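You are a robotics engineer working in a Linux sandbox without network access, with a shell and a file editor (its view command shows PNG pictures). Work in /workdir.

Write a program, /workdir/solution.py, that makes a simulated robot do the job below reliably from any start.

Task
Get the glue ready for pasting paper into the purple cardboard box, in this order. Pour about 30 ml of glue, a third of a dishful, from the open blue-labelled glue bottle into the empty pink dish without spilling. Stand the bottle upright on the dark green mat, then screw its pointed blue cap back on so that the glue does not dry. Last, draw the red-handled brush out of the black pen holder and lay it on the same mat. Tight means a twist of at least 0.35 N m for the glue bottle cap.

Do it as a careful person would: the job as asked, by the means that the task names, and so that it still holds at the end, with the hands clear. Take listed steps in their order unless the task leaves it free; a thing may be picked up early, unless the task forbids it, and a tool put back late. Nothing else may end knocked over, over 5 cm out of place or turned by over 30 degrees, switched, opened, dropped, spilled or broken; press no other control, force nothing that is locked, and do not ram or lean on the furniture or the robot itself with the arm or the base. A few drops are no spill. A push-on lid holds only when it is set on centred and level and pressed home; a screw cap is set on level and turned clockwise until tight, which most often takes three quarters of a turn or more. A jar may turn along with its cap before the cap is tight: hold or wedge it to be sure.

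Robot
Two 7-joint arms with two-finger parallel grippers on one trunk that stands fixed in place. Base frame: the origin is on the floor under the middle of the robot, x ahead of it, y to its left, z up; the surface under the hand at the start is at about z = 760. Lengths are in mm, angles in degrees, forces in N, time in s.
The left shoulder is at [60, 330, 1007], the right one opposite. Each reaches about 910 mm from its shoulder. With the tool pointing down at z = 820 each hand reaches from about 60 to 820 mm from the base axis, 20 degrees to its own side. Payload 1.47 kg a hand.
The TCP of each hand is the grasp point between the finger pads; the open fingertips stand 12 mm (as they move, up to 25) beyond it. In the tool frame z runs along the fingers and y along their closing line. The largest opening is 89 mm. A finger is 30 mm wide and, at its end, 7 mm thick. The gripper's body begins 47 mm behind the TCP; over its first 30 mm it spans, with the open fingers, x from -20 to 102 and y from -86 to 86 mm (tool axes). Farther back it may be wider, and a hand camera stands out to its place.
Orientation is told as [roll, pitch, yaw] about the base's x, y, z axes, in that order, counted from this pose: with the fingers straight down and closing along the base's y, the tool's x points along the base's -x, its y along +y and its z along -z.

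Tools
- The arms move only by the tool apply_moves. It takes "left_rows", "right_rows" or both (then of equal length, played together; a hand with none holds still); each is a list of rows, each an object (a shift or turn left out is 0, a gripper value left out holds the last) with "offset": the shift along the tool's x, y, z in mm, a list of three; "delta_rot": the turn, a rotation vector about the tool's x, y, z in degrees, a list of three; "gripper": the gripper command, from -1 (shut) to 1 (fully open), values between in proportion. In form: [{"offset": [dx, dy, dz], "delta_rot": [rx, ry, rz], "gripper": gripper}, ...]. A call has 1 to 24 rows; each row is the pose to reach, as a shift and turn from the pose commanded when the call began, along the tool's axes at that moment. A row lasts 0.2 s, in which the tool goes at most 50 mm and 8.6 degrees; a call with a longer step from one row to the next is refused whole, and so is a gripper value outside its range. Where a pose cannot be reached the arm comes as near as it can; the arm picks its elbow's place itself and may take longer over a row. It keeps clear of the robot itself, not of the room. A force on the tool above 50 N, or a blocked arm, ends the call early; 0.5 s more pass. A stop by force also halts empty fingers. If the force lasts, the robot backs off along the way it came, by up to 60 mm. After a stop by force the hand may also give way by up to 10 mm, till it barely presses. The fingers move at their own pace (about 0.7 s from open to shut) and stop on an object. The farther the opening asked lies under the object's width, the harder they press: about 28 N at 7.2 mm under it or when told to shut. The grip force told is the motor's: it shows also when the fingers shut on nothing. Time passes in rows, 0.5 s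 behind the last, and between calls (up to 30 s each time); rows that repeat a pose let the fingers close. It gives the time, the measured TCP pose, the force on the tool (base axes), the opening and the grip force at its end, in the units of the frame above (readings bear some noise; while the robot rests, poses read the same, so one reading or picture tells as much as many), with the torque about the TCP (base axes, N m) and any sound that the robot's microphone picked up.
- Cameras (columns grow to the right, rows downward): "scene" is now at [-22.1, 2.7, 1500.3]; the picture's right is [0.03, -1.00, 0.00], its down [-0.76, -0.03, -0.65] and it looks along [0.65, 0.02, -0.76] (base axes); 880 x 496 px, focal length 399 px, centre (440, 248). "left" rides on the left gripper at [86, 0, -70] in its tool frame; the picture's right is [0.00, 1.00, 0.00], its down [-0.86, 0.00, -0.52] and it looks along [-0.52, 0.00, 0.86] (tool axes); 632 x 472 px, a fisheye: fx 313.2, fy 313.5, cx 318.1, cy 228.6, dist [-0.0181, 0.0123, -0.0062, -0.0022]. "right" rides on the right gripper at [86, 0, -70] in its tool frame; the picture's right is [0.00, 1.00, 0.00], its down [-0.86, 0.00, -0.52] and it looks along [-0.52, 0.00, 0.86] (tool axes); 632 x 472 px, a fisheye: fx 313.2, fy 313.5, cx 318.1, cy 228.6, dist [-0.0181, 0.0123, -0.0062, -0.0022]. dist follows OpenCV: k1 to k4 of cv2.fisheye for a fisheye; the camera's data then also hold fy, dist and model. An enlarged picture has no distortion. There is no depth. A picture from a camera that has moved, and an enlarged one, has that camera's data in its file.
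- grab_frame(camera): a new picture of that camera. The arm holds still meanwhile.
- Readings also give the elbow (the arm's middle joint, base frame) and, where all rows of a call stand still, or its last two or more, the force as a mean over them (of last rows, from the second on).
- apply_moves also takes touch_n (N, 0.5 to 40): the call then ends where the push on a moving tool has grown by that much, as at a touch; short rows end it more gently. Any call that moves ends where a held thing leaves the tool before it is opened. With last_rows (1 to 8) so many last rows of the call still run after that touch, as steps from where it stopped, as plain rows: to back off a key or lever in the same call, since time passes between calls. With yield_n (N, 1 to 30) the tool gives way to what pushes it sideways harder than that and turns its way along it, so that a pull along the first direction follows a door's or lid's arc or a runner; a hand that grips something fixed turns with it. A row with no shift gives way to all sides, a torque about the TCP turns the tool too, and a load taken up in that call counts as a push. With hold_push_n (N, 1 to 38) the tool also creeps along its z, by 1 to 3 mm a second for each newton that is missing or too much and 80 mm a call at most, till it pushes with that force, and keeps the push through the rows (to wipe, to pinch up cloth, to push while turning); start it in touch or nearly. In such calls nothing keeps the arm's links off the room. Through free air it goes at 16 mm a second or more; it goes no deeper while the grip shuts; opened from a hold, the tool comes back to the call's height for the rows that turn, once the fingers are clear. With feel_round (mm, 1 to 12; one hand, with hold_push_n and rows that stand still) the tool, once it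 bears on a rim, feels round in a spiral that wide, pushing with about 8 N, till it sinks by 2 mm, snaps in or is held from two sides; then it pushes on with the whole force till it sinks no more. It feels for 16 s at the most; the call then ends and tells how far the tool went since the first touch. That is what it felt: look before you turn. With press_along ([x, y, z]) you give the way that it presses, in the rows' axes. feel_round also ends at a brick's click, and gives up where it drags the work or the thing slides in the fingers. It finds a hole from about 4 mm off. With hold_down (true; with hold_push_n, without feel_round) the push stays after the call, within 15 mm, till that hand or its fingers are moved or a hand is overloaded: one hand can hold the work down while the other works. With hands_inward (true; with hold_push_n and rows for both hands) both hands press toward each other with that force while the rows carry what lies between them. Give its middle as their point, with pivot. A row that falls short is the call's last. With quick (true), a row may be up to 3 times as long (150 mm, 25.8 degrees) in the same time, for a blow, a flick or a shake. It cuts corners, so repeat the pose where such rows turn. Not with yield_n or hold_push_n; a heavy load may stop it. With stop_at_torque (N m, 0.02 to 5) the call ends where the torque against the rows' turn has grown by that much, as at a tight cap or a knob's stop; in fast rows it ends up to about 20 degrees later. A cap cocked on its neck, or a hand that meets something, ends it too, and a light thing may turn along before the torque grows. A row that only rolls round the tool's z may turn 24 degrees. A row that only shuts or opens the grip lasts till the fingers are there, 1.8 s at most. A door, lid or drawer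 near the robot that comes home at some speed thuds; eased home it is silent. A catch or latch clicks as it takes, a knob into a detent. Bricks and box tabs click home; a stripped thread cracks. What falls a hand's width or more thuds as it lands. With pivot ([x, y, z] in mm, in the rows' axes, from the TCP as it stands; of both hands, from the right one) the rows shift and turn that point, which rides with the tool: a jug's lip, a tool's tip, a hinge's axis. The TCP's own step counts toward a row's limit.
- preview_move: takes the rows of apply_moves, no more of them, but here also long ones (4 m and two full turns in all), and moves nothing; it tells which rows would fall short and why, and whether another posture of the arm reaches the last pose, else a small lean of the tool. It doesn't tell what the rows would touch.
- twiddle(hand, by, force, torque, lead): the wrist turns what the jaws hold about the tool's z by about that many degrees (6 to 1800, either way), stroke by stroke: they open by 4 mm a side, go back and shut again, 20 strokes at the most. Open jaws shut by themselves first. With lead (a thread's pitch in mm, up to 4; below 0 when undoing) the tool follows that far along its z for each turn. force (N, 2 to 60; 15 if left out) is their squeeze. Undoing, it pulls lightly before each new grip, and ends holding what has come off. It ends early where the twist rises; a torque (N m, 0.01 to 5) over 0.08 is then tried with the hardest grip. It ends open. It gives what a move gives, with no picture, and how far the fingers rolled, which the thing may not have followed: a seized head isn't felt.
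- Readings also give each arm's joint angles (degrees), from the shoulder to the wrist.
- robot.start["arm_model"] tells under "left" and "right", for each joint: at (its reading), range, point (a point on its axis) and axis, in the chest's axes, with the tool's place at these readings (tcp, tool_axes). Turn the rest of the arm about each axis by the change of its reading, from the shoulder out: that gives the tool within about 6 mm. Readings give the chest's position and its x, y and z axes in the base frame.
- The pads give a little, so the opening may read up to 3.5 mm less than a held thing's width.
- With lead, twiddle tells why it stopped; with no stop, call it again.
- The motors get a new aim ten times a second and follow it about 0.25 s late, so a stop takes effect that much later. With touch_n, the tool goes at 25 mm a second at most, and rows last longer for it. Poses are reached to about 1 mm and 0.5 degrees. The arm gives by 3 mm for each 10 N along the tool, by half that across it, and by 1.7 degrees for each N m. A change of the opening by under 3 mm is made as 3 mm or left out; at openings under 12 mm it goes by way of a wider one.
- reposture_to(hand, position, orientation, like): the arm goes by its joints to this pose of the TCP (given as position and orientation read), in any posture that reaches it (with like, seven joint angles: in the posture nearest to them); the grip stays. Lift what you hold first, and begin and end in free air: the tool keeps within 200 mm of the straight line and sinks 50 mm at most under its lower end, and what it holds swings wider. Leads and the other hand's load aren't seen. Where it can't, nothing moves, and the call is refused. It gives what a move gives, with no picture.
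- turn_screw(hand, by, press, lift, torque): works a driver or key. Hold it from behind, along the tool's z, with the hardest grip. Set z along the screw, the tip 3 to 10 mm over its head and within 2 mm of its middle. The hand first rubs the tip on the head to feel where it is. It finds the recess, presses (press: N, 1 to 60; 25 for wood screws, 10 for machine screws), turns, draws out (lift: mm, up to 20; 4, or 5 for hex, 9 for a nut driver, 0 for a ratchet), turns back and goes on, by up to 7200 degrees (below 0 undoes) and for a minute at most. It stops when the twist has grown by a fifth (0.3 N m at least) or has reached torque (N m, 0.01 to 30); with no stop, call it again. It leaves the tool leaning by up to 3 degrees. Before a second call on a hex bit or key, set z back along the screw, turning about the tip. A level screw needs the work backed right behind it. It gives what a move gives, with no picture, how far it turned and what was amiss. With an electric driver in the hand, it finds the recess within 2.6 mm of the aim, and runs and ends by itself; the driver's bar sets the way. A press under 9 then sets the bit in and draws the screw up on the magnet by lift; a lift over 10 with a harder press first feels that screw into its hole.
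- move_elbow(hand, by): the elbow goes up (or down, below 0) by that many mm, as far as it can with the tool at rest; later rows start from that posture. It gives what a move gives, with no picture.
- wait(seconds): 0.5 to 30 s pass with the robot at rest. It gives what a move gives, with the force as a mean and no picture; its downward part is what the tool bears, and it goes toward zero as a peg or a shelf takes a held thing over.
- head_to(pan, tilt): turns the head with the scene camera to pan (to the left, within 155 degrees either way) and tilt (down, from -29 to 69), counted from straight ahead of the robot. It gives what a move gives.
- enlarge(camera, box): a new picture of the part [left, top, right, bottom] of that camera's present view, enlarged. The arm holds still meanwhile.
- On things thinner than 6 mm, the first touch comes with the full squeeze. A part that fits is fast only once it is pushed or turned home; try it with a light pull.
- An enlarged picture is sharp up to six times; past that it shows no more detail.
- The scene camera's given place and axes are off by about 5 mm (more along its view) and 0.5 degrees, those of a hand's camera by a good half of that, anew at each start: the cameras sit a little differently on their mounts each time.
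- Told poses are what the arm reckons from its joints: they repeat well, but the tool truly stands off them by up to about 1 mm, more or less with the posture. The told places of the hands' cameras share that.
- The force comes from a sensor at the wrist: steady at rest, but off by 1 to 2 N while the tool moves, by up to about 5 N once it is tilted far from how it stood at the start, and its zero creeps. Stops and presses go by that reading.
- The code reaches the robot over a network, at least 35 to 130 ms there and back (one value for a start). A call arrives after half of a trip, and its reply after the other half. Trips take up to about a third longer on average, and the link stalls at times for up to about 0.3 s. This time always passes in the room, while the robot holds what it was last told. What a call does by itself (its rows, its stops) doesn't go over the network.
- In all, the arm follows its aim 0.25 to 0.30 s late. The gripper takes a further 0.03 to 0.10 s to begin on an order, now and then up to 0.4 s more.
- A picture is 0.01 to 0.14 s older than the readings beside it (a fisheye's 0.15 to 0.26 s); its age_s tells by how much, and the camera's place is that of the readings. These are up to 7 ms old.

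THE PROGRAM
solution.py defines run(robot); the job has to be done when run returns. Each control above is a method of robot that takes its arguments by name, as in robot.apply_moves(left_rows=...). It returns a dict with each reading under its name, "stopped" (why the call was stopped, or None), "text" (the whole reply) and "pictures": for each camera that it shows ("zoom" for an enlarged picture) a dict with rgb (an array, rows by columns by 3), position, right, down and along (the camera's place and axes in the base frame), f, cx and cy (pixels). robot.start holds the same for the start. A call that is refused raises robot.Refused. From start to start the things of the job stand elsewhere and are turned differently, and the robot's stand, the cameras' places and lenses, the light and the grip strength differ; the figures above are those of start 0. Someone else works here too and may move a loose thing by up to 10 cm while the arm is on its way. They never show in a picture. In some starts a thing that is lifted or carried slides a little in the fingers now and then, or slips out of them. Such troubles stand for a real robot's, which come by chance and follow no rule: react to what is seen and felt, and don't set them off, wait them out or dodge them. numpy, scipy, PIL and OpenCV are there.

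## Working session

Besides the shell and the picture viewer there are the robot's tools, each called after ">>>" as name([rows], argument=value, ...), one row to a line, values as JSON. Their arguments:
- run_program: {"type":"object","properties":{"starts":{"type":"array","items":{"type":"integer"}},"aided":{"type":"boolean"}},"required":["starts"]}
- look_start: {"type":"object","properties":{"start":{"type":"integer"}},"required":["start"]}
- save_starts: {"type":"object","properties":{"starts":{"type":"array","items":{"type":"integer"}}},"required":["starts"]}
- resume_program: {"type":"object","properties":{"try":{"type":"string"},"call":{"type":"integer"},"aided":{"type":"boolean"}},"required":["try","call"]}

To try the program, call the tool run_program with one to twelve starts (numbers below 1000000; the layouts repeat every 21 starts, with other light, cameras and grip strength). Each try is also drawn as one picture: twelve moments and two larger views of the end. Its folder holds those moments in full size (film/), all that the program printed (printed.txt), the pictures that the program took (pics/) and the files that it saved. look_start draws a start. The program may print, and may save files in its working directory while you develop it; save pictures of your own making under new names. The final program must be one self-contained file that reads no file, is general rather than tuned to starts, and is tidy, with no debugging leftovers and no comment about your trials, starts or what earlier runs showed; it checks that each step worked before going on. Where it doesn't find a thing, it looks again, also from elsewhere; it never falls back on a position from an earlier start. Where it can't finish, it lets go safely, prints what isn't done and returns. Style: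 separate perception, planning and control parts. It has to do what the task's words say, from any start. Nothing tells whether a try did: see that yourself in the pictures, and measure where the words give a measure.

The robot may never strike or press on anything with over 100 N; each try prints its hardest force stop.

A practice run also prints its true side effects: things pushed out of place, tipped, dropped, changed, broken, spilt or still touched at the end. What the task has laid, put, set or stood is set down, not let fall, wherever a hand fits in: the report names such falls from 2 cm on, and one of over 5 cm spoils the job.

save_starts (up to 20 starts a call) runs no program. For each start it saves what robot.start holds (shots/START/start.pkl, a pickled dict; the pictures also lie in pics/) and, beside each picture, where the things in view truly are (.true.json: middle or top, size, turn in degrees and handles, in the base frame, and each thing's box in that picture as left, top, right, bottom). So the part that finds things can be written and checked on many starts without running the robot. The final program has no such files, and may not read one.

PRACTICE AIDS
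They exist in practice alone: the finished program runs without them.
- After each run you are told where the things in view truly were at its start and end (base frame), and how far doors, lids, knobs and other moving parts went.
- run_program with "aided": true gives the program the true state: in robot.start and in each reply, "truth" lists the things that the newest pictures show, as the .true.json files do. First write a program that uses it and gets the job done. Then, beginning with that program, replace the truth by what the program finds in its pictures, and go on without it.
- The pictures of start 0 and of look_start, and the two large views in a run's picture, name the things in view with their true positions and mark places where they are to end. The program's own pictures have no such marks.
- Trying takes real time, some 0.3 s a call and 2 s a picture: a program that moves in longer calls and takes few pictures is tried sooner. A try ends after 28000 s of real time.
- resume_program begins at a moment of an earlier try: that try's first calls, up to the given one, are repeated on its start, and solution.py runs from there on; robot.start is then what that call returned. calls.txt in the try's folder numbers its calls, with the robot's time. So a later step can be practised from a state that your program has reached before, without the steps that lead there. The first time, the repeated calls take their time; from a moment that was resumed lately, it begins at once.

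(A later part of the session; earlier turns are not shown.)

View /workdir/view/scenes0.png

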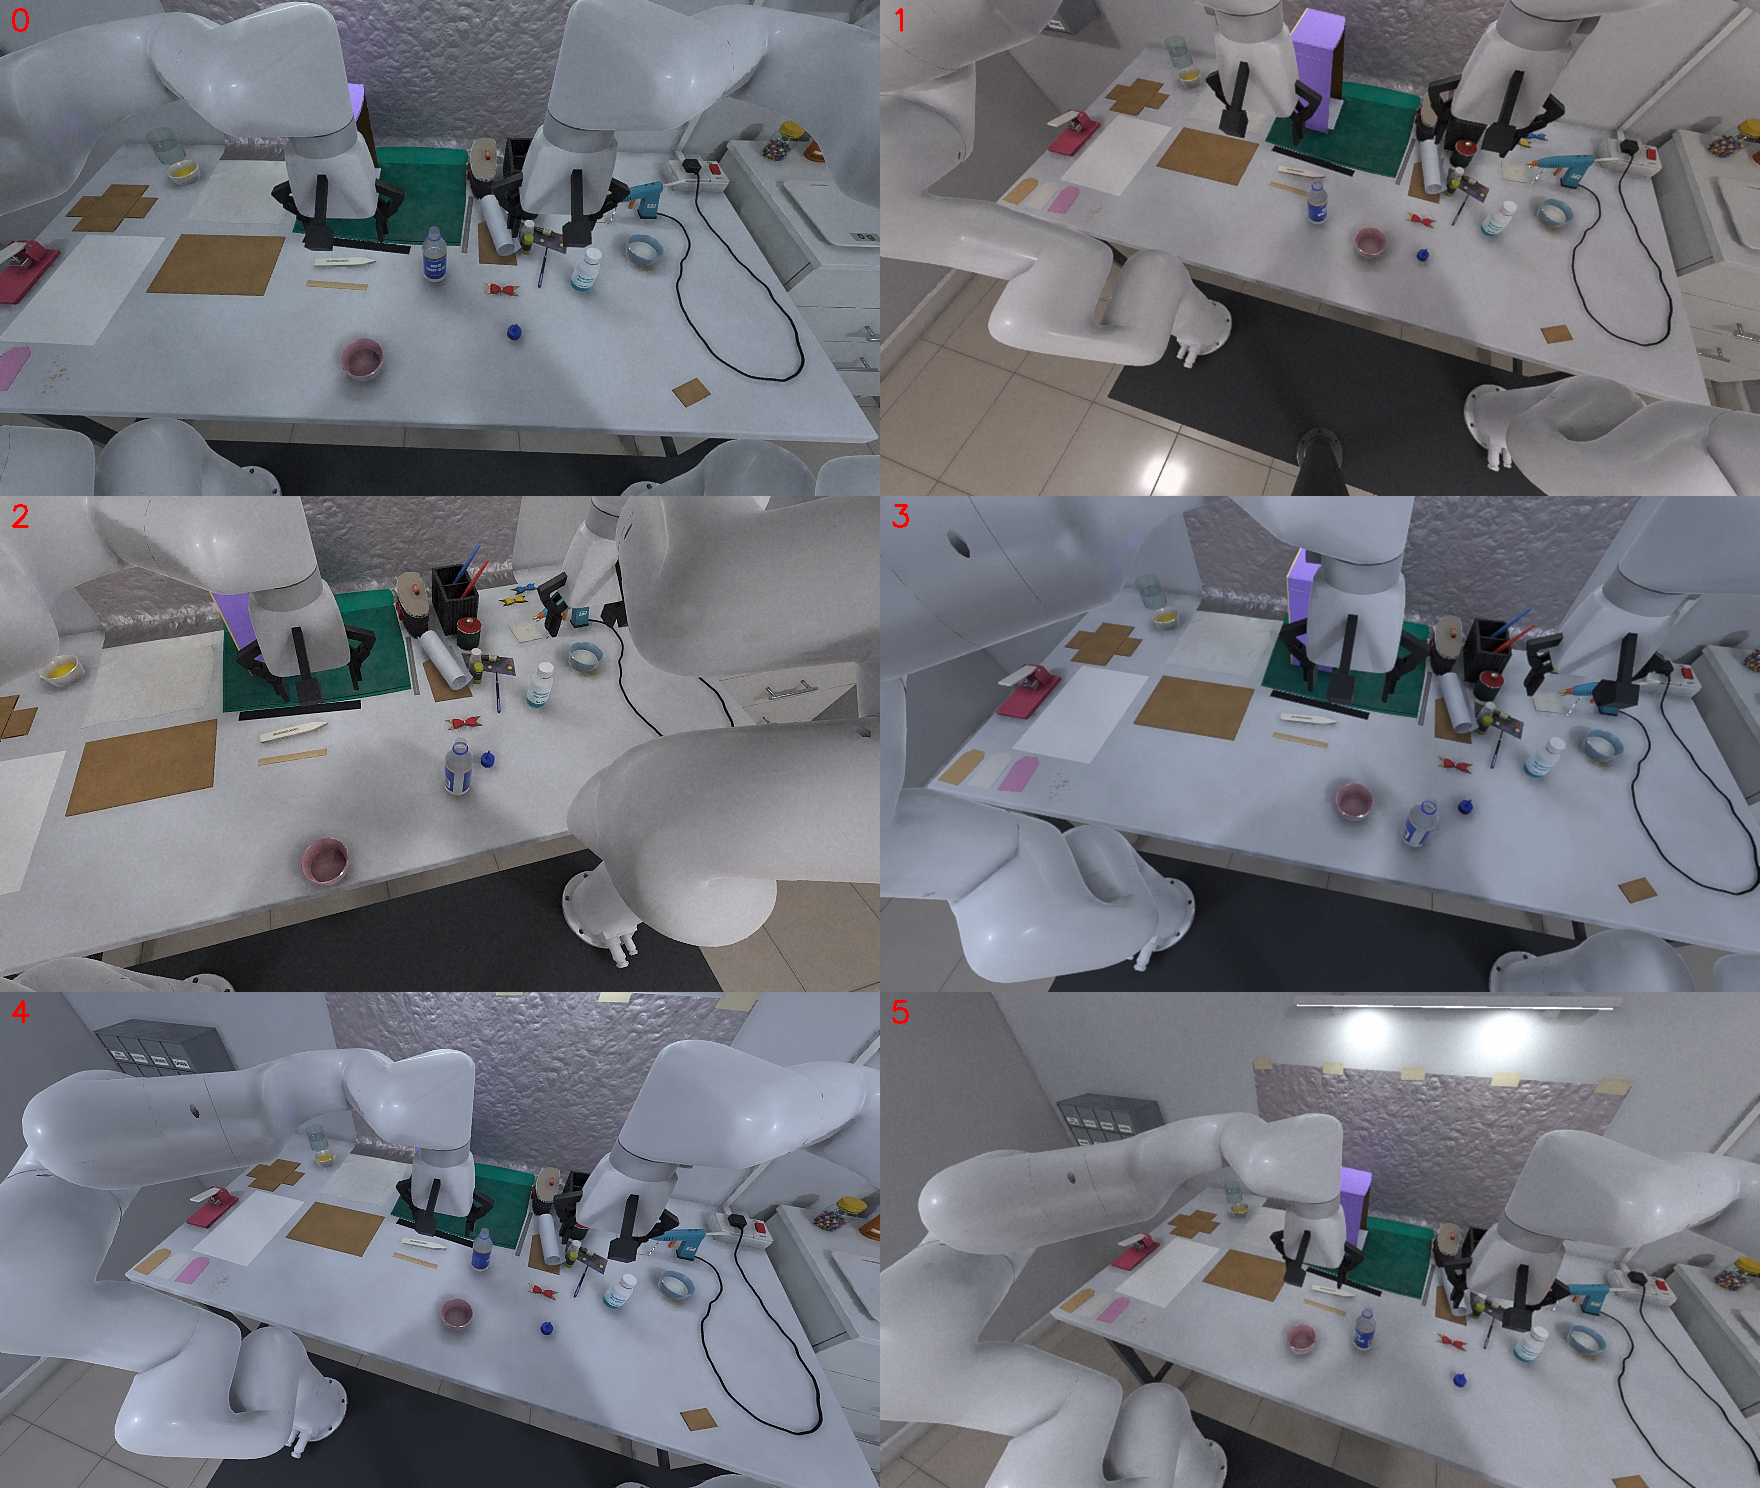

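View /workdir/view/scenes1.png

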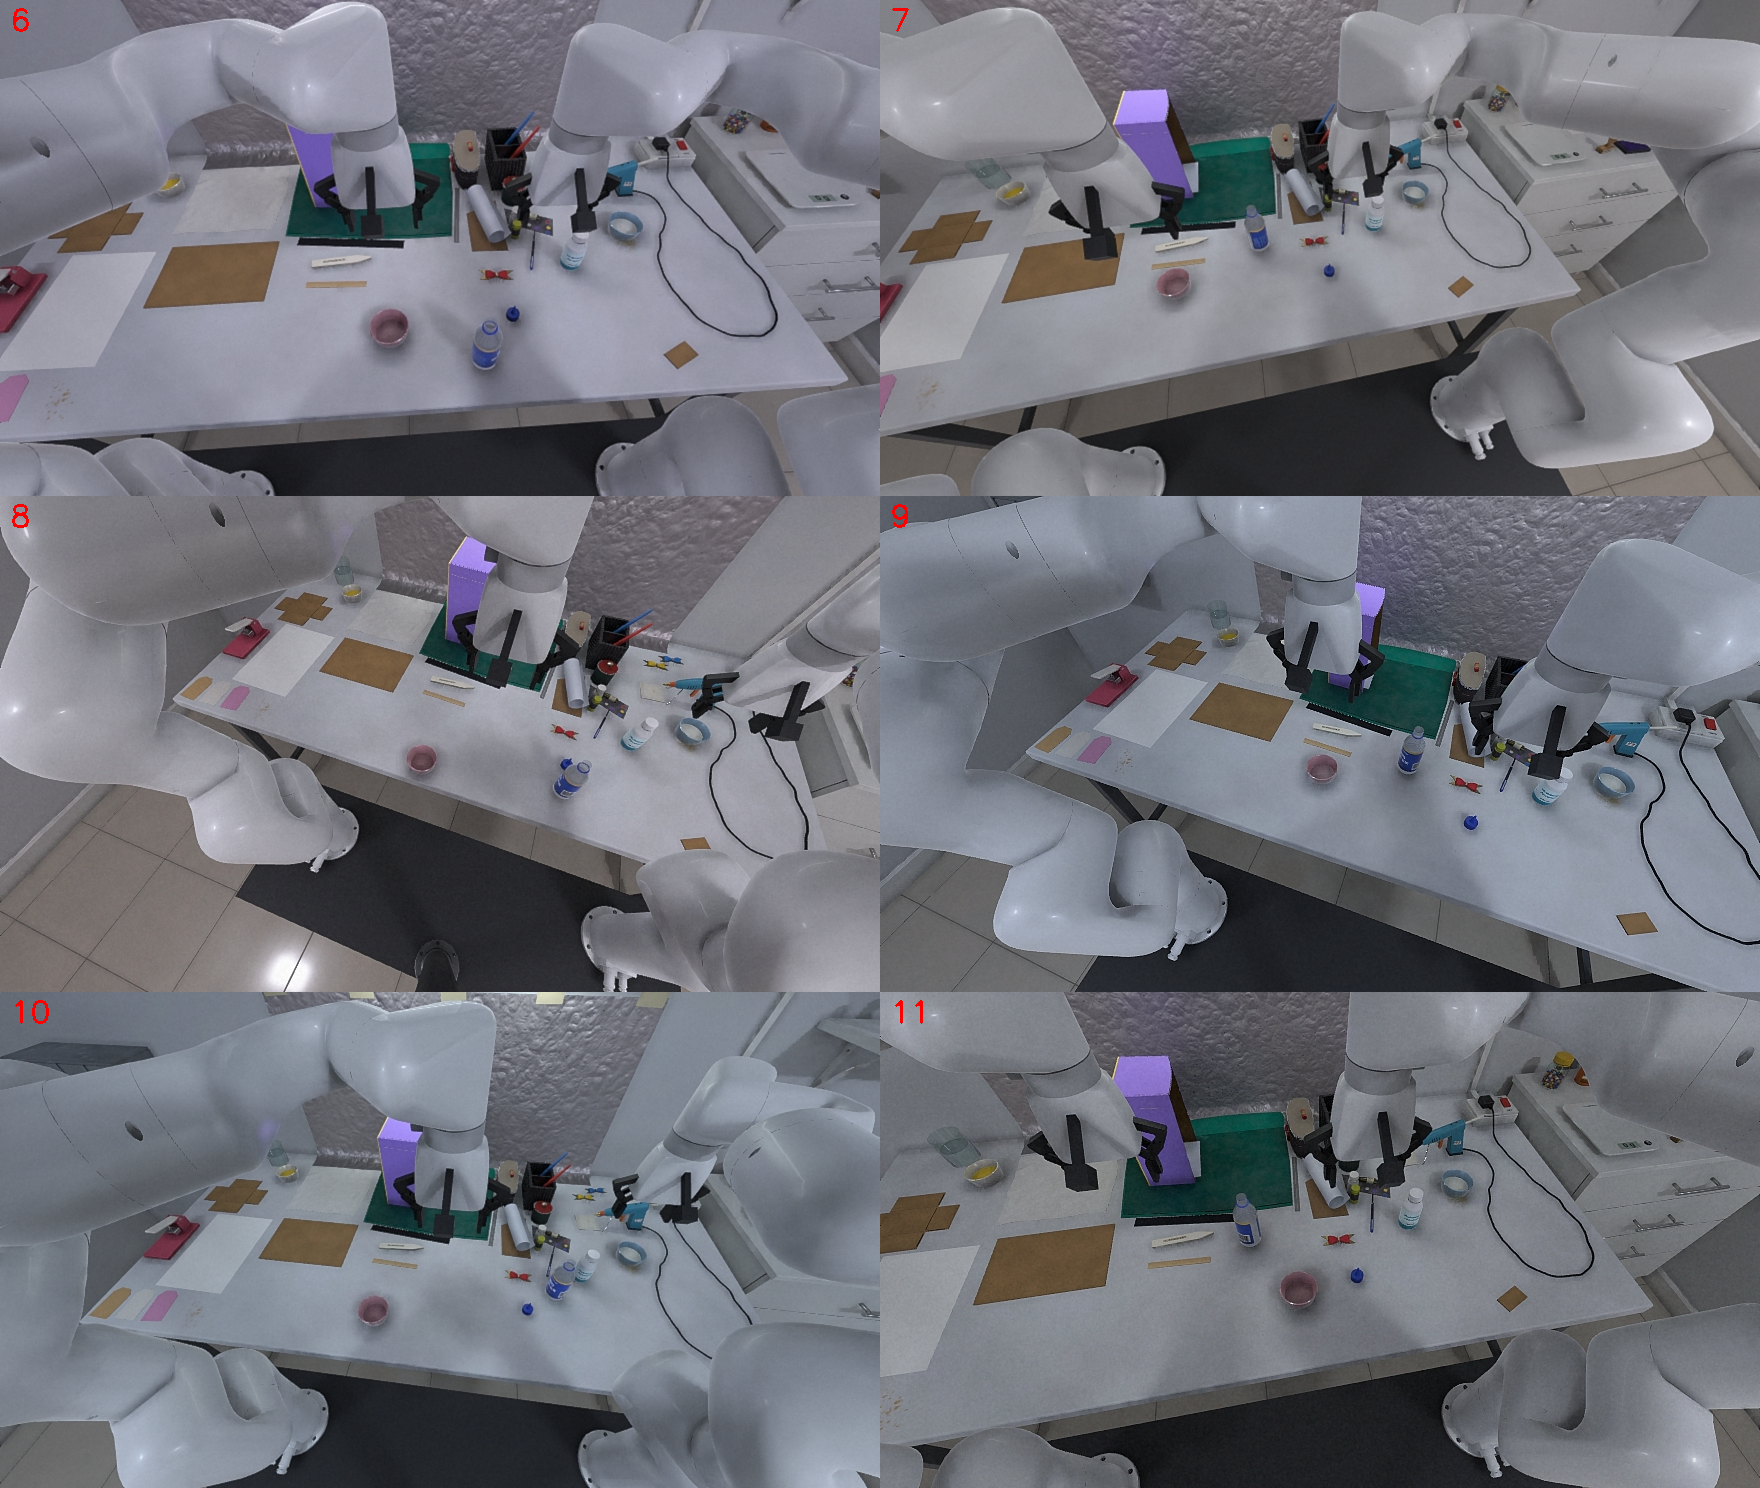

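```bash
cd /workdir; cat > solution.py <<'E'
import numpy as np, cv2, pickle
from scipy.spatial.transform import Rotation as Rot
R0=np.diag([-1.,1,-1])
def ori(o): return Rot.from_euler('xyz',o,degrees=True).as_matrix()@R0
def proj(p,X):
    d=np.asarray(X,float)-p['position']
    return np.array([p['cx']+p['f']*(d@p['right'])/(d@p['along']),p['cy']+p['f']*(d@p['down'])/(d@p['along'])])
def run(robot):
    s=robot.start
    rows={}
    for h,tg in(('left',[300,480,1120]),('right',[300,-480,1120])):
        R=ori(s[h+'_orientation']); d=R.T@(np.array(tg)-s[h+'_position'])
        rows[h+'_rows']=[{'offset':list(d*(i+1)/12)} for i in range(12)]
    r=robot.apply_moves(**rows)
    print(r['text']); print(r.keys(), r['pictures'].keys())
    r=robot.head_to(pan=0,tilt=50); print(r['text'], r['pictures'].keys())
    r=robot.grab_frame(camera='scene'); print(r['text'])
    p=r['pictures']['scene']
    T={t['name']:t for t in r['truth']['things']} if isinstance(r['truth'],dict) else {t['name']:t for t in r['truth']}
    print(r['truth'])
    for n,w in(('glue bottle',50),('mixing dish',40),('glue bottle cap',30),('glue brush',70),('craft mat',140)):
        u,v=proj(p,T[n]['centre'])
        r=robot.enlarge(camera='scene',box=[u-w,v-w,u+w,v+w]); print(r['text']); z=r['pictures']['zoom']; print({k:(v if k!='rgb' else v.shape) for k,v in z.items()})
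E
```

```text
(no output)
```

>>> run_program(starts=[0], aided=true)

```text
start 0: the program crashed; ended at 4 s after 5 calls; force stops 0; side effects: none; picture: runs/003_start0/film.png
truly, at the start (base frame, mm): glue bottle middle [530.0, 39.0, 834.0], turned -81.0 degrees; mixing dish middle [304.0, 167.0, 777.0], turned -107.0 degrees; craft mat middle [779.0, 186.0, 764.0], turned -90.0 degrees; glue brush middle [816.0, -207.0, 851.0], turned 0.0 degrees; alcohol bottle cap middle [510.0, -290.0, 863.0], turned -100.0 degrees; glue bottle cap middle [380.0, -130.0, 781.0], turned -90.0 degrees; bow middle [489.0, -112.0, 765.0], turned -95.0 degrees; alcohol bottle middle [510.0, -290.0, 814.0], turned -100.0 degrees; stirring stick middle [490.0, 260.0, 761.0], turned -93.0 degrees; lime paint cap middle [604.0, -177.0, 806.0], turned 140.0 degrees; white paint cap middle [632.0, -179.0, 824.0], turned 130.0 degrees; pen middle [559.0, -214.0, 763.0], turned 164.0 degrees; burnisher middle [555.0, 253.0, 764.0], turned -86.0 degrees; paint bottle middle [604.0, -177.0, 784.0], turned 140.0 degrees; paint bottle middle [632.0, -179.0, 793.0], turned 130.0 degrees; foam strip middle [614.0, 237.0, 761.0], turned 84.0 degrees
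truly, at the end (base frame, mm): glue bottle middle [530.0, 39.0, 834.0], turned -81.0 degrees; mixing dish middle [304.0, 167.0, 777.0], turned -107.0 degrees; craft mat middle [779.0, 186.0, 764.0], turned -90.0 degrees; glue brush middle [816.0, -207.0, 851.0], turned 0.0 degrees; cardboard scrap middle [270.0, -450.0, 762.0], turned -65.0 degrees; alcohol bottle cap middle [510.0, -290.0, 863.0], turned -100.0 degrees; alcohol bottle middle [510.0, -290.0, 814.0], turned -100.0 degrees; lid panel middle [544.0, 550.0, 762.0], turned -90.0 degrees; glue gun cord middle [539.0, -612.0, 765.0]
 1175.1]
chest position: [-0.1, 0.1, 1007.0]
chest axes: [[1.0, 0.0, 0.0], [0.0, 1.0, 0.0], [0.0, 0.0, 1.0]]
head pan, tilt: [0.0, 50.0] dict_keys([])
taken
[{'name': 'glue bottle', 'centre': [530.0, 39.0, 834.0], 'size': [52.0, 52.0, 148.0], 'yaw': -81.0, 'tilt': 0, 'foot_top_z': [760.0, 908.0]}, {'name': 'mixing dish', 'centre': [304.0, 167.0, 777.0], 'size': [80.0, 78.0, 35.0], 'yaw': -107.0, 'tilt': 0, 'foot_top_z': [760.0, 795.0]}, {'name': 'craft mat', 'centre': [779.0, 186.0, 764.0], 'size': [447.0, 306.0, 3.0], 'yaw': -90.0, 'tilt': 0, 'foot_top_z': [762.0, 765.0]}, {'name': 'glue brush', 'centre': [816.0, -207.0, 851.0], 'size': [22.0, 12.0, 198.0], 'yaw': 0.0, 'tilt': 30, 'foot_top_z': [762.0, 939.0]}, {'name': 'cardboard scrap', 'centre': [270.0, -450.0, 762.0], 'size': [60.0, 35.0, 4.0], 'yaw': -65.0, 'tilt': 0, 'foot_top_z': [760.0, 763.0]}, {'name': 'alcohol bottle cap', 'centre': [510.0, -290.0, 863.0], 'size': [32.0, 32.0, 16.0], 'yaw': -100.0, 'tilt': 0, 'foot_top_z': [855.0, 871.0]}, {'name': 'alcohol bottle', 'centre': [510.0, -290.0, 814.0], 'size': [46.0, 46.0, 108.0], 'yaw': -100.0, 'tilt': 0, 'foot_top_z': [760.0, 868.0]}, {'name': 'lid panel', 'centre':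 [544.0, 550.0, 762.0], 'size': [265.0, 175.0, 4.0], 'yaw': -90.0, 'tilt': 0, 'foot_top_z': [760.0, 763.0]}, {'name': 'glue gun cord', 'centre': [539.0, -612.0, 765.0], 'corners': [[850.0, -650.0, 816.0], [740.0, -528.0, 767.0], [315.0, -554.0, 762.0], [331.0, -684.0, 762.0]], 'top_z': 817.0}]
4.96 times; it has an f, cx and cy of its own
{'position': array([ -22.7,    0. , 1499.4]), 'right': array([ 4.e-04, -1.e+00,  0.e+00]), 'down': array([-7.661e-01, -3.000e-04, -6.427e-01]), 'along': array([ 6.427e-01,  2.000e-04, -7.661e-01]), 'f': 1977.1, 'cx': 528.8, 'cy': 238.6, 'age_s': 0.087, 'rgb': (496, 880, 3)}
6.20 times; it has an f, cx and cy of its own
{'position': array([ -22.7,    0. , 1499.4]), 'right': array([ 4.e-04, -1.e+00,  0.e+00]), 'down': array([-7.661e-01, -3.000e-04, -6.427e-01]), 'along': array([ 6.427e-01,  2.000e-04, -7.661e-01]), 'f': 2471.3, 'cx': 980.0, 'cy': -444.5, 'age_s': 0.1, 'rgb': (496, 880, 3)}
Traceback (most recent call last):
  File "solution.py", line 22, in run
    u,v=proj(p,T[n]['centre'])
               ~^^^
KeyError: 'glue bottle cap'
```

```bash
cd /workdir; ls -R runs/003_start0; cat runs/003_start0/calls.txt; head -c 3500 runs/003_start0/printed.txt
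```

```text
runs/003_start0:
calls.txt
film
film.png
pics
printed.txt
solution.py

runs/003_start0/film:
00_0s.png
01_0s.png
02_0s.png
03_4s.png
04_4s.png
05_4s.png
06_4s.png
07_4s.png
08_4s.png
09_4s.png
10_4s.png
11_4s.png

runs/003_start0/pics:
000_left.json
000_left.png
000_right.json
000_right.png
000_scene.json
000_scene.png
003_scene.json
003_scene.png
004_zoom.json
004_zoom.png
005_zoom.json
005_zoom.png
1 3.0 s apply_moves
2 4.1 s head_to
3 4.2 s grab_frame
4 4.3 s enlarge
5 4.4 s enlarge
clock: 3.0
left_position: [299.3, 480.4, 1120.1]
left_orientation: [-0.2, -0.1, 0.0]
left_ft_force: [0.0, 0.1, 0.2]
left_wrist_torque: [-0.01, 0.0, 0.0]
left_opening: 88.8
left_finger_force: 0.0
left_joint angles: [53.7, -64.8, -37.7, 119.6, -37.2, 114.2, -161.9]
left_elbow: [-60.0, 548.1, 1169.9]
right_position: [299.5, -480.3, 1120.2]
right_orientation: [0.2, -0.1, 0.0]
right_ft_force: [0.0, 0.3, -0.5]
right_wrist_torque: [-0.04, 0.0, 0.0]
right_opening: 88.8
right_finger_force: 0.1
right_joint angles: [52.0, -63.6, -37.8, 119.7, -36.4, 113.1, -163.2]
right_elbow: [-65.0, -541.8, 1174.9]
left joints allow a turn about the tool's z of: [50.0, -360.0]
right joints allow a turn about the tool's z of: [360.0, -50.0]
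chest position: [-0.2, 0.2, 1007.0]
chest axes: [[1.0, 0.0, 0.0001], [0.0, 1.0, -0.0001], [-0.0001, 0.0001, 1.0]]
head pan, tilt: [1.9, 49.4]
dict_keys(['stopped', 'text', 'clock', 'left_position', 'left_orientation', 'left_ft_force', 'left_wrist_torque', 'left_opening', 'left_finger_force', 'left_joint angles', 'left_elbow', 'right_position', 'right_orientation', 'right_ft_force', 'right_wrist_torque', 'right_opening', 'right_finger_force', 'right_joint angles', 'right_elbow', "left joints allow a turn about the tool's z of", "right joints allow a turn about the tool's z of", 'chest position', 'chest axes', 'head pan, tilt', 'truth', 'pictures']) dict_keys([])
clock: 4.1
left_position: [299.7, 480.0, 1120.0]
left_orientation: [0.0, 0.0, 0.0]
left_ft_force: [0.0, 0.1, 0.0]
left_wrist_torque: [-0.01, 0.0, 0.0]
left_opening: 88.8
left_finger_force: 0.1
left_joint angles: [53.7, -64.6, -37.7, 119.6, -37.3, 114.2, -161.9]
left_elbow: [-60.0, 548.1, 1169.9]
right_position: [299.9, -479.4, 1120.3]
right_orientation: [0.0, 0.0, 0.0]
right_ft_force: [0.0, 0.1, -0.3]
right_wrist_torque: [-0.02, 0.0, 0.0]
right_opening: 88.8
right_finger_force: 0.0
right_joint angles: [52.0, -63.4, -37.7, 119.8, -36.4, 113.1, -163.1]
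right_elbow: [-64.0, -542.0, 1175.1]
chest position: [-0.1, 0.1, 1007.0]
chest axes: [[1.0, 0.0, 0.0], [0.0, 1.0, 0.0], [0.0, 0.0, 1.0]]
head pan, tilt: [0.0, 50.0] dict_keys([])
taken
[{'name': 'glue bottle', 'centre': [530.0, 39.0, 834.0], 'size': [52.0, 52.0, 148.0], 'yaw': -81.0, 'tilt': 0, 'foot_top_z': [760.0, 908.0]}, {'name': 'mixing dish', 'centre': [304.0, 167.0, 777.0], 'size': [80.0, 78.0, 35.0], 'yaw': -107.0, 'tilt': 0, 'foot_top_z': [760.0, 795.0]}, {'name': 'craft mat', 'centre': [779.0, 186.0, 764.0], 'size': [447.0, 306.0, 3.0], 'yaw': -90.0, 'tilt': 0, 'foot_top_z': [762.0, 765.0]}, {'name': 'glue brush', 'centre': [816.0, -207.0, 851.0], 'size': [22.0, 12.0, 198.0], 'yaw': 0.0, 'tilt': 30, 'foot_top_z': [762.0, 939.0]}, {'name': 'cardboard scrap', 'centre': [270.0, -450.0, 762.0], 'size': [60.0, 35.0, 4.0], 'yaw': -65.0, 'tilt': 0, 'foot_top_z': [760.0, 763.0]}, {'name': 'alcohol bottle cap', 'centre': [510.0, -290.0, 863.0], 'size': [32.0, 32.0, 16.0], 'yaw': -100.0, 'tilt': 0, 'foot_top_z': [855.0, 871.0]}, {'name': 'alcohol bottle', 'centre': [510.0, -290.0, 814.0], 'size': [46.0, 46.0, 108.0], 'yaw': -100.0, 'tilt': 0, 'foot_top_z': [760.0, 868.0]}, {'name': 'lid panel', 'centre': [544.0, 550.0, 762.0], 'size': [265.0, 175.0, 4.0], 'yaw': -90.0, 'tilt': 0, 'foot_top_z': [760.0, 763.0]}, {'name': 'glue gun cord', 'centre': [539.0, -612.0, 765.0], 'corners': [[850.0, -650.0, 816.0], [740.0, -528.0, 767.0], [315.0, -554.0, 762.0], [331.0, -684.0, 762.0]], 'top_z': 817.0}]
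4.96 times; it has an f, cx and
```

View /workdir/runs/003_start0/pics/003_scene.png

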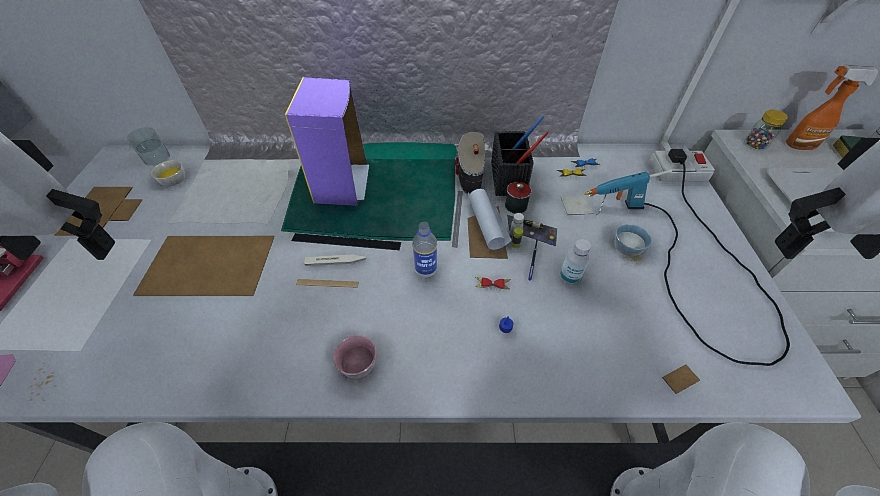

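View /workdir/runs/003_start0/pics/004_zoom.png

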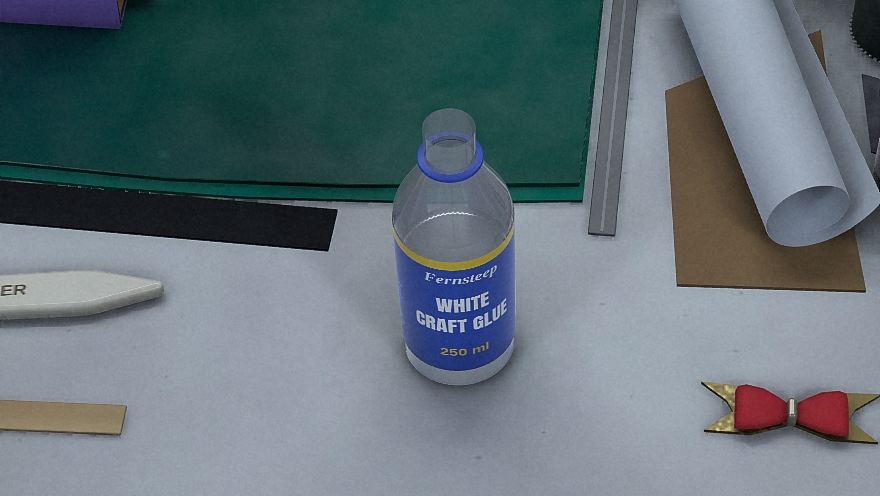

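View /workdir/runs/003_start0/pics/005_zoom.png

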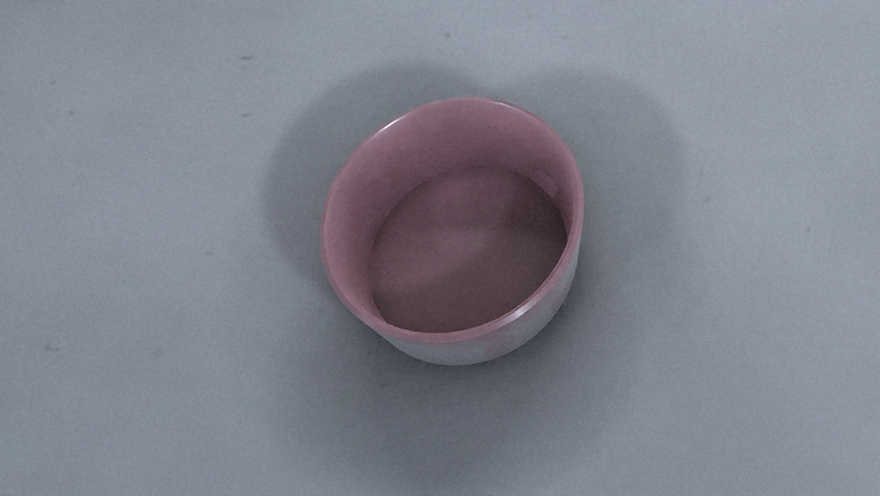

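View /workdir/runs/003_start0/film.png

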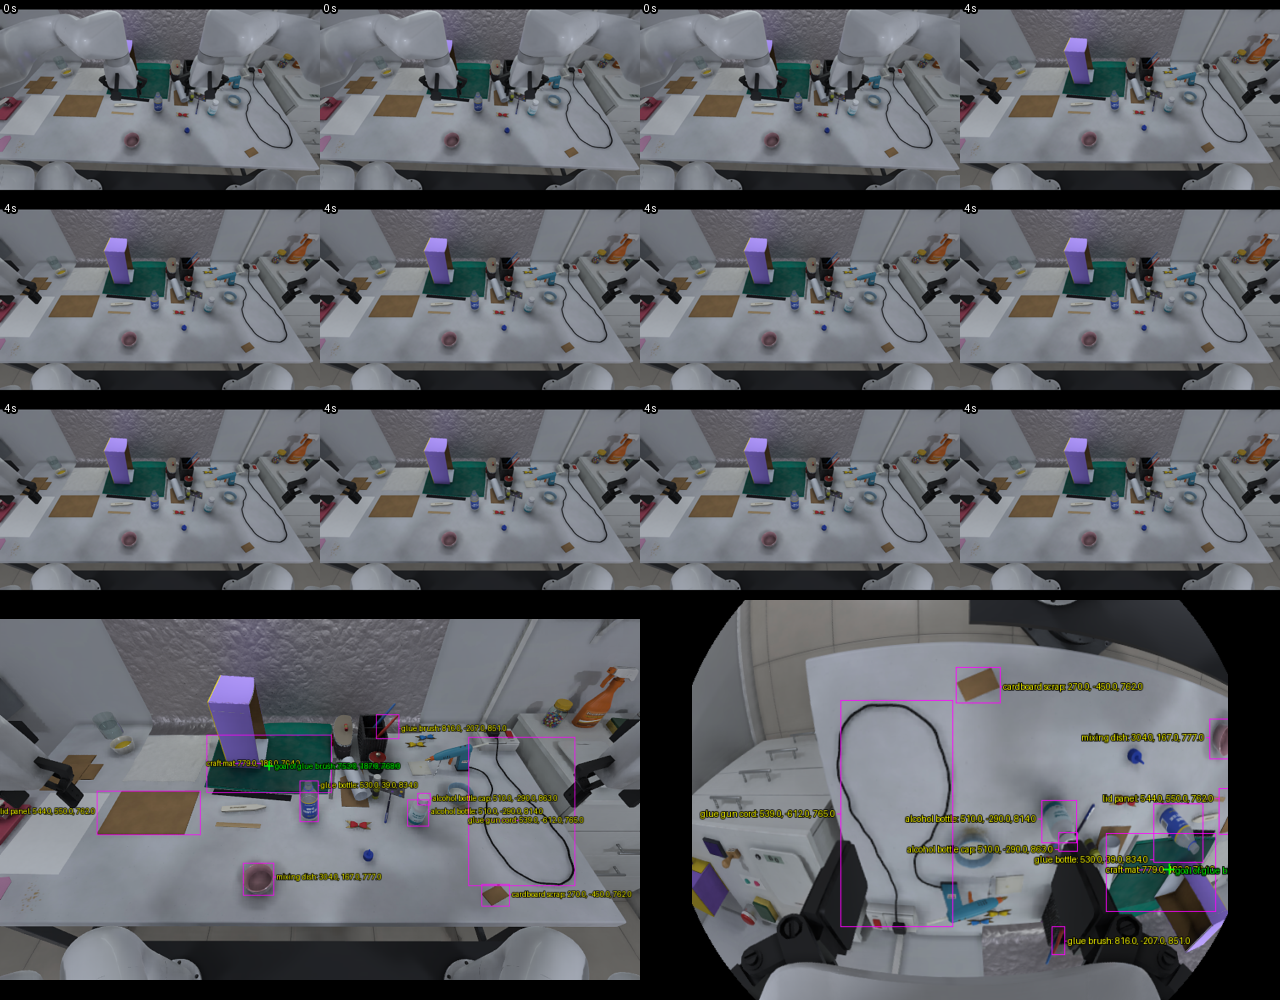

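```bash
cd /workdir; cat > solution.py <<'E'
import numpy as np, cv2, pickle
from scipy.spatial.transform import Rotation as Rot
R0=np.diag([-1.,1,-1])
def ori(o): return Rot.from_euler('xyz',o,degrees=True).as_matrix()@R0
def proj(p,X):
    d=np.asarray(X,float)-p['position']
    return np.array([p['cx']+p['f']*(d@p['right'])/(d@p['along']),p['cy']+p['f']*(d@p['down'])/(d@p['along'])])
def run(robot):
    s=robot.start
    rows={}
    for h,tg in(('left',[300,480,1120]),('right',[300,-480,1120])):
        R=ori(s[h+'_orientation']); d=R.T@(np.array(tg)-s[h+'_position'])
        rows[h+'_rows']=[{'offset':list(d*(i+1)/12)} for i in range(12)]
    r=robot.apply_moves(**rows)
    r=robot.head_to(pan=0,tilt=50)
    r=robot.grab_frame(camera='scene')
    p=r['pictures']['scene']
    for X,w in(([380,-130,781],30),([816,-207,851],50),([779,186,850],100)):
        u,v=proj(p,X)
        r=robot.enlarge(camera='scene',box=[u-w,v-w,u+w,v+w])
    print(robot.preview_move(left_rows=[{'offset':[0,0,100],'delta_rot':[0,-90,0]}]))
    print(robot.preview_move(left_rows=[{'offset':[-900,0,100]}]))
E
```

```text
(no output)
```

>>> run_program(starts=[0])

```text
start 0: the program ran to its end; ended at 5 s after 8 calls; force stops 0; side effects: none; picture: runs/004_start0/film.png
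truly, at the start (base frame, mm): glue bottle middle [530.0, 39.0, 834.0], turned -81.0 degrees; mixing dish middle [304.0, 167.0, 777.0], turned -107.0 degrees; craft mat middle [779.0, 186.0, 764.0], turned -90.0 degrees; glue brush middle [816.0, -207.0, 851.0], turned 0.0 degrees; alcohol bottle cap middle [510.0, -290.0, 863.0], turned -100.0 degrees; glue bottle cap middle [380.0, -130.0, 781.0], turned -90.0 degrees; bow middle [489.0, -112.0, 765.0], turned -95.0 degrees; alcohol bottle middle [510.0, -290.0, 814.0], turned -100.0 degrees; stirring stick middle [490.0, 260.0, 761.0], turned -93.0 degrees; lime paint cap middle [604.0, -177.0, 806.0], turned 140.0 degrees; white paint cap middle [632.0, -179.0, 824.0], turned 130.0 degrees; pen middle [559.0, -214.0, 763.0], turned 164.0 degrees; burnisher middle [555.0, 253.0, 764.0], turned -86.0 degrees; paint bottle middle [604.0, -177.0, 784.0], turned 140.0 degrees; paint bottle middle [632.0, -179.0, 793.0], turned 130.0 degrees; foam strip middle [614.0, 237.0, 761.0], turned 84.0 degrees
truly, at the end (base frame, mm): glue bottle middle [530.0, 39.0, 834.0], turned -81.0 degrees; mixing dish middle [304.0, 167.0, 777.0], turned -107.0 degrees; craft mat middle [779.0, 186.0, 764.0], turned -90.0 degrees; glue brush middle [816.0, -207.0, 851.0], turned 0.0 degrees; cardboard scrap middle [270.0, -450.0, 762.0], turned -65.0 degrees; alcohol bottle cap middle [510.0, -290.0, 863.0], turned -100.0 degrees; alcohol bottle middle [510.0, -290.0, 814.0], turned -100.0 degrees; lid panel middle [544.0, 550.0, 762.0], turned -90.0 degrees; glue gun cord middle [539.0, -612.0, 765.0]
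{'stopped': None, 'text': 'left hand would fall short: row 1 (row 1: joint 2, 7 at its end (1 is at the shoulder); short by 42.0 mm and 38.0 degrees; another posture of the arm reaches the last pose)', 'left hand would fall short': 'row 1 (row 1: joint 2, 7 at its end (1 is at the shoulder); short by 42.0 mm and 38.0 degrees; another posture of the arm reaches the last pose)', 'pictures': {}}
{'stopped': None, 'text': 'left hand would fall short: row 1 (row 1: joint 7 at its end (1 is at the shoulder); short by 525.0 mm and 0.0 degrees; no clear posture reaches the last pose from here)', 'left hand would fall short': 'row 1 (row 1: joint 7 at its end (1 is at the shoulder); short by 525.0 mm and 0.0 degrees; no clear posture reaches the last pose from here)', 'pictures': {}}
```

```bash
cd /workdir; ls runs/004_start0/pics; python3 -c "
import cv2,numpy as np,glob
f=sorted(glob.glob('runs/004_start0/pics/*zoom.png'))
im=[cv2.imread(x) for x in f]
cv2.imwrite('view/a.png',np.vstack([np.hstack([im[0][:,220:660],im[1][:,220:660]]),im[2]]))"
```

```text
000_left.json
000_left.png
000_right.json
000_right.png
000_scene.json
000_scene.png
003_scene.json
003_scene.png
004_zoom.json
004_zoom.png
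005_zoom.json
005_zoom.png
006_zoom.json
006_zoom.png
```

View /workdir/view/a.png

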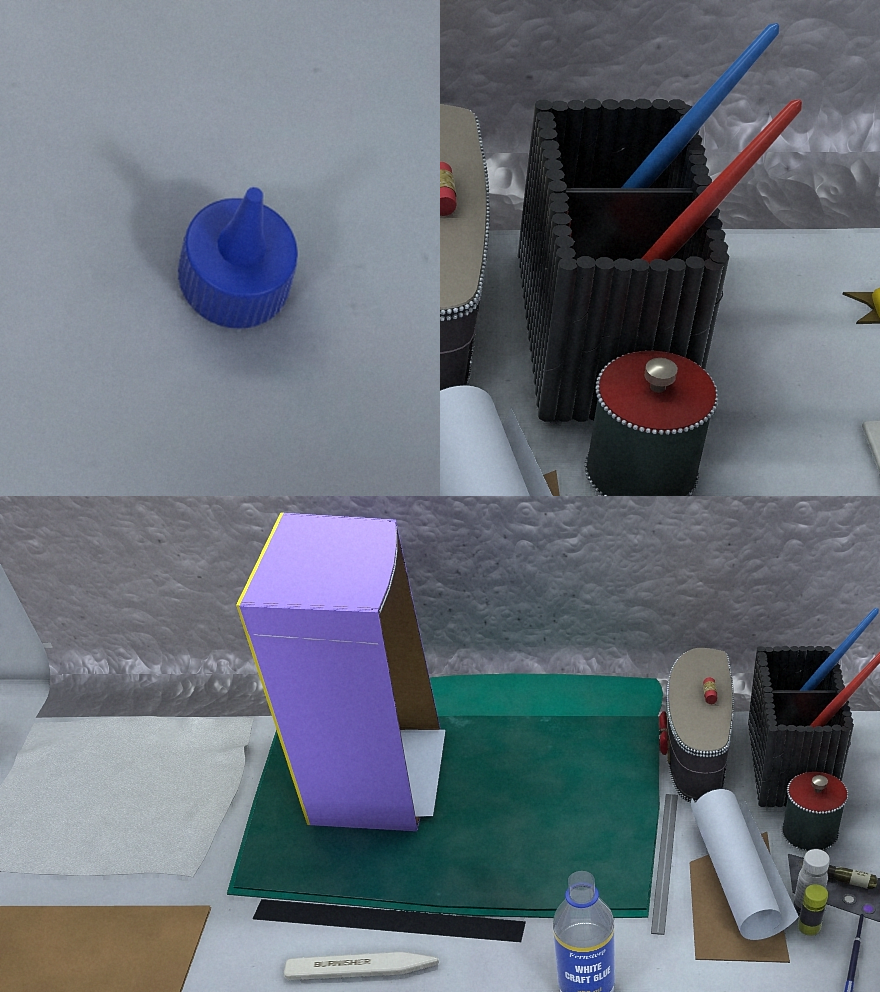

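```bash
cd /workdir; mkdir -p dev; cat > dev/kin.py <<'E'
import numpy as np, pickle
from scipy.spatial.transform import Rotation as Rot
R0=np.diag([-1.,1,-1])
def ori(o): return Rot.from_euler('xyz',o,degrees=True).as_matrix()@R0
def rot(axis,deg):
    a=np.asarray(axis,float);a=a/np.linalg.norm(a);t=np.radians(deg)
    K=np.array([[0,-a[2],a[1]],[a[2],0,-a[0]],[-a[1],a[0],0]])
    return np.eye(3)+np.sin(t)*K+(1-np.cos(t))*K@K
class Arm:
    def __init__(s,start,h):
        m=start['arm_model'][h]; c=np.array(start['chest position'])
        s.q0=np.array(m['at']);s.lim=np.array(m['range']);s.P=np.array(m['point'])+c;s.A=np.array(m['axis']);s.A/=np.linalg.norm(s.A,axis=1)[:,None]
        s.t=np.array(m['tcp'])+c;s.R=np.array(m['tool_axes']).T
    def fk(s,q):
        R=np.eye(3);t=np.zeros(3);P=[];A=[]
        for i in range(7):
            P.append(R@s.P[i]+t);A.append(R@s.A[i])
            Ri=rot(s.A[i],q[i]-s.q0[i]); t=t+R@(s.P[i]-Ri@s.P[i]);R=R@Ri
        return R@s.t+t,R@s.R,np.array(P),np.array(A)
    def ik(s,q,p,R,it=30,w=None):
        q=np.array(q,float)
        for _ in range(it):
            t,Rt,P,A=s.fk(q)
            e=np.r_[(p-t)/300,Rot.from_matrix(R@Rt.T).as_rotvec()]
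            if np.linalg.norm(e)<1e-4:break
            J=np.vstack([np.cross(A,t-P).T/300,A.T])
            dq=J.T@np.linalg.solve(J@J.T+1e-4*np.eye(6),e)
            dq*=min(1,0.4/np.abs(dq).max())
            q=np.clip(q+np.degrees(dq),s.lim[:,0],s.lim[:,1])
        return q,np.linalg.norm(e)
if __name__=='__main__':
    st=pickle.load(open('shots/0/start.pkl','rb'))
    np.set_printoptions(precision=1,suppress=True)
    for h,tg in(('left',[300,480,1120]),('right',[300,-480,1120])):
        a=Arm(st,h);q=a.q0;p0=a.fk(q)[0]
        for k in range(1,25): q,e=a.ik(q,p0+(tg-p0)*k/24,R0)
        print(q,e)
        t,R,P,A=a.fk(np.zeros(7));print(t,R,P,A,sep='\n')
    from scipy.optimize import least_squares
    import json,cv2
    p={k:np.array(v) for k,v in json.load(open('runs/004_start0/pics/006_zoom.json')).items()}
    def ray(u,v): return p['along']+p['right']*(u-p['cx'])/p['f']+p['down']*(v-p['cy'])/p['f']
    def hit(u,v,z=None,x=None):
        d=ray(u,v);o=p['position']
        return o+d*((z-o[2])/d[2] if z is not None else (x-o[0])/d[0])
    for n,(u,v) in dict(box_fl=(307,824),box_fr=(417,830),paper_fr=(433,816),paper_br=(445,730),mat_fl=(229,890),mat_fr=(645,908),mat_br=(658,716)).items():
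        print(n,hit(u,v-496,765))
    x=hit(417,830-496,765)[0]
    print(hit(382,611-496,x=x),hit(238,605-496,x=x)); z=hit(382,611-496,x=x)[2];print(hit(396,521-496,z),hit(282,514-496,z))
    print('holder',hit(765,804-496,760))
E
python3 dev/kin.py
```

```text
[  46.8  -60.   -37.4  120.3  -34.   109.9 -167.1] 4.1037725572542474e-07
[ -41.   330.  1889.2]
[[-1. -0.  0.]
 [ 0. -1.  0.]
 [ 0.  0.  1.]]
[[  59.9  330.1 1007. ]
 [  59.9  330.1 1007. ]
 [  59.9  330.1 1300. ]
 [ 112.4  330.1 1300. ]
 [  34.9  330.1 1642.4]
 [  34.9  330.1 1642.4]
 [ -41.   330.  1739.4]]
[[ 0.  0. -1.]
 [-0.  1.  0.]
 [-0.  0. -1.]
 [-0.  1.  0.]
 [-0.  0. -1.]
 [-0.  1.  0.]
 [-0. -0. -1.]]
[  43.2  -57.7  -37.   120.7  -32.3  108.  -169.7] 4.823295182823888e-07
[ -41.  -329.9 1889.5]
[[-1. -0.  0.]
 [ 0. -1.  0.]
 [ 0.  0.  1.]]
[[  59.9 -329.9 1007. ]
 [  59.9 -329.9 1007. ]
 [  59.9 -329.9 1300. ]
 [ 112.4 -329.9 1300.1]
 [  34.9 -329.9 1642.7]
 [  34.9 -329.9 1642.7]
 [ -41.  -329.9 1739.7]]
[[ 0.  0.  1.]
 [ 0.  1.  0.]
 [-0.  0.  1.]
 [ 0.  1. -0.]
 [ 0.  0.  1.]
 [ 0.  1. -0.]
 [ 0.  0.  1.]]
box_fl [750.2 337.2 765. ]
box_fr [741.  218.1 765. ]
paper_fr [762.6 203.7 765. ]
paper_br [909.5 207.6 765. ]
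mat_fl [654.2 396.3 765. ]
mat_fr [629.7 -23.2 765. ]
mat_br [935.8 -43.4 765. ]
[ 741.   206.9 1025.9] [ 741.   329.5 1031.7]
[ 897.5  217.7 1025.9] [ 911.3  330.8 1025.9]
holder [ 787.  -157.6  760. ]
```

```bash
cd /workdir; cat > dev/iks.py <<'E'
import sys; sys.path.insert(0,'dev')
from kin import *
np.set_printoptions(precision=0,suppress=True,linewidth=200)
st=pickle.load(open('shots/0/start.pkl','rb'))
def side(psi,phi):
    z=np.array([np.cos(np.radians(phi)),0,-np.sin(np.radians(phi))]);x=np.array([np.sin(np.radians(phi)),0,np.cos(np.radians(phi))])
    return rot([0,0,1],psi)@np.c_[x,np.cross(z,x),z]
def sols(a,p,R,n=60):
    rng=np.random.default_rng(0);out=[]
    for _ in range(n):
        q=rng.uniform(a.lim[:,0],a.lim[:,1]);q[1]=-abs(q[1]);q[0]=rng.uniform(0,175);q[2]=rng.uniform(-90,90)
        q,e=a.ik(q,np.array(p,float),R,60)
        if e<1e-3:
            t,Rt,P,A=a.fk(q)
            if P[3][2]>1050 and q[1]<0: out.append((q,P))
    out.sort(key=lambda s:(s[0][5]>0,s[0][2]))
    return out
if __name__=='__main__':
  a=Arm(st,'right')
  for p,psi in(((530,39,830),30),((700,60,820),20),((287,-83,830),40),((311,-204,830),70)):
    print(p,psi)
    for q,P in sols(a,p,side(psi,20),40)[::2]: print('  ',q,'elbow',P[3],'j6',P[5])
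E
python3 dev/iks.py
```

```text
(530, 39, 830) 30
   [ 175.  -71. -121.  128.   13.  -77.  -57.] elbow [ 349. -310. 1077.] j6 [285. -29. 875.]
   [-87. -68. 122. 134.   3. -59.  57.] elbow [  88.  -46. 1091.] j6 [ 349. -139.  876.]
(700, 60, 820) 20
   [-109.  -74.  127.   98.    4.  -37.   54.] elbow [ 195.  -69. 1055.] j6 [489. -82. 862.]
(287, -83, 830) 40
   [  -2.  -56.  103.  175. -154.   35. -123.] elbow [-188. -269. 1161.] j6 [  79. -174.  953.]
(311, -204, 830) 70
   [  83.  -65. -131.  152. -151.  -24.   27.] elbow [  65. -613. 1100.] j6 [ 257. -456.  851.]
   [-173.  -50.  149.  162.  -87.  -95.  -26.] elbow [ 314. -327. 1162.] j6 [ 193. -433.  850.]
   [  51.  -65. -113.  180.  -11.   19. -110.] elbow [ -76. -573. 1112.] j6 [ 168. -389.  939.]
```

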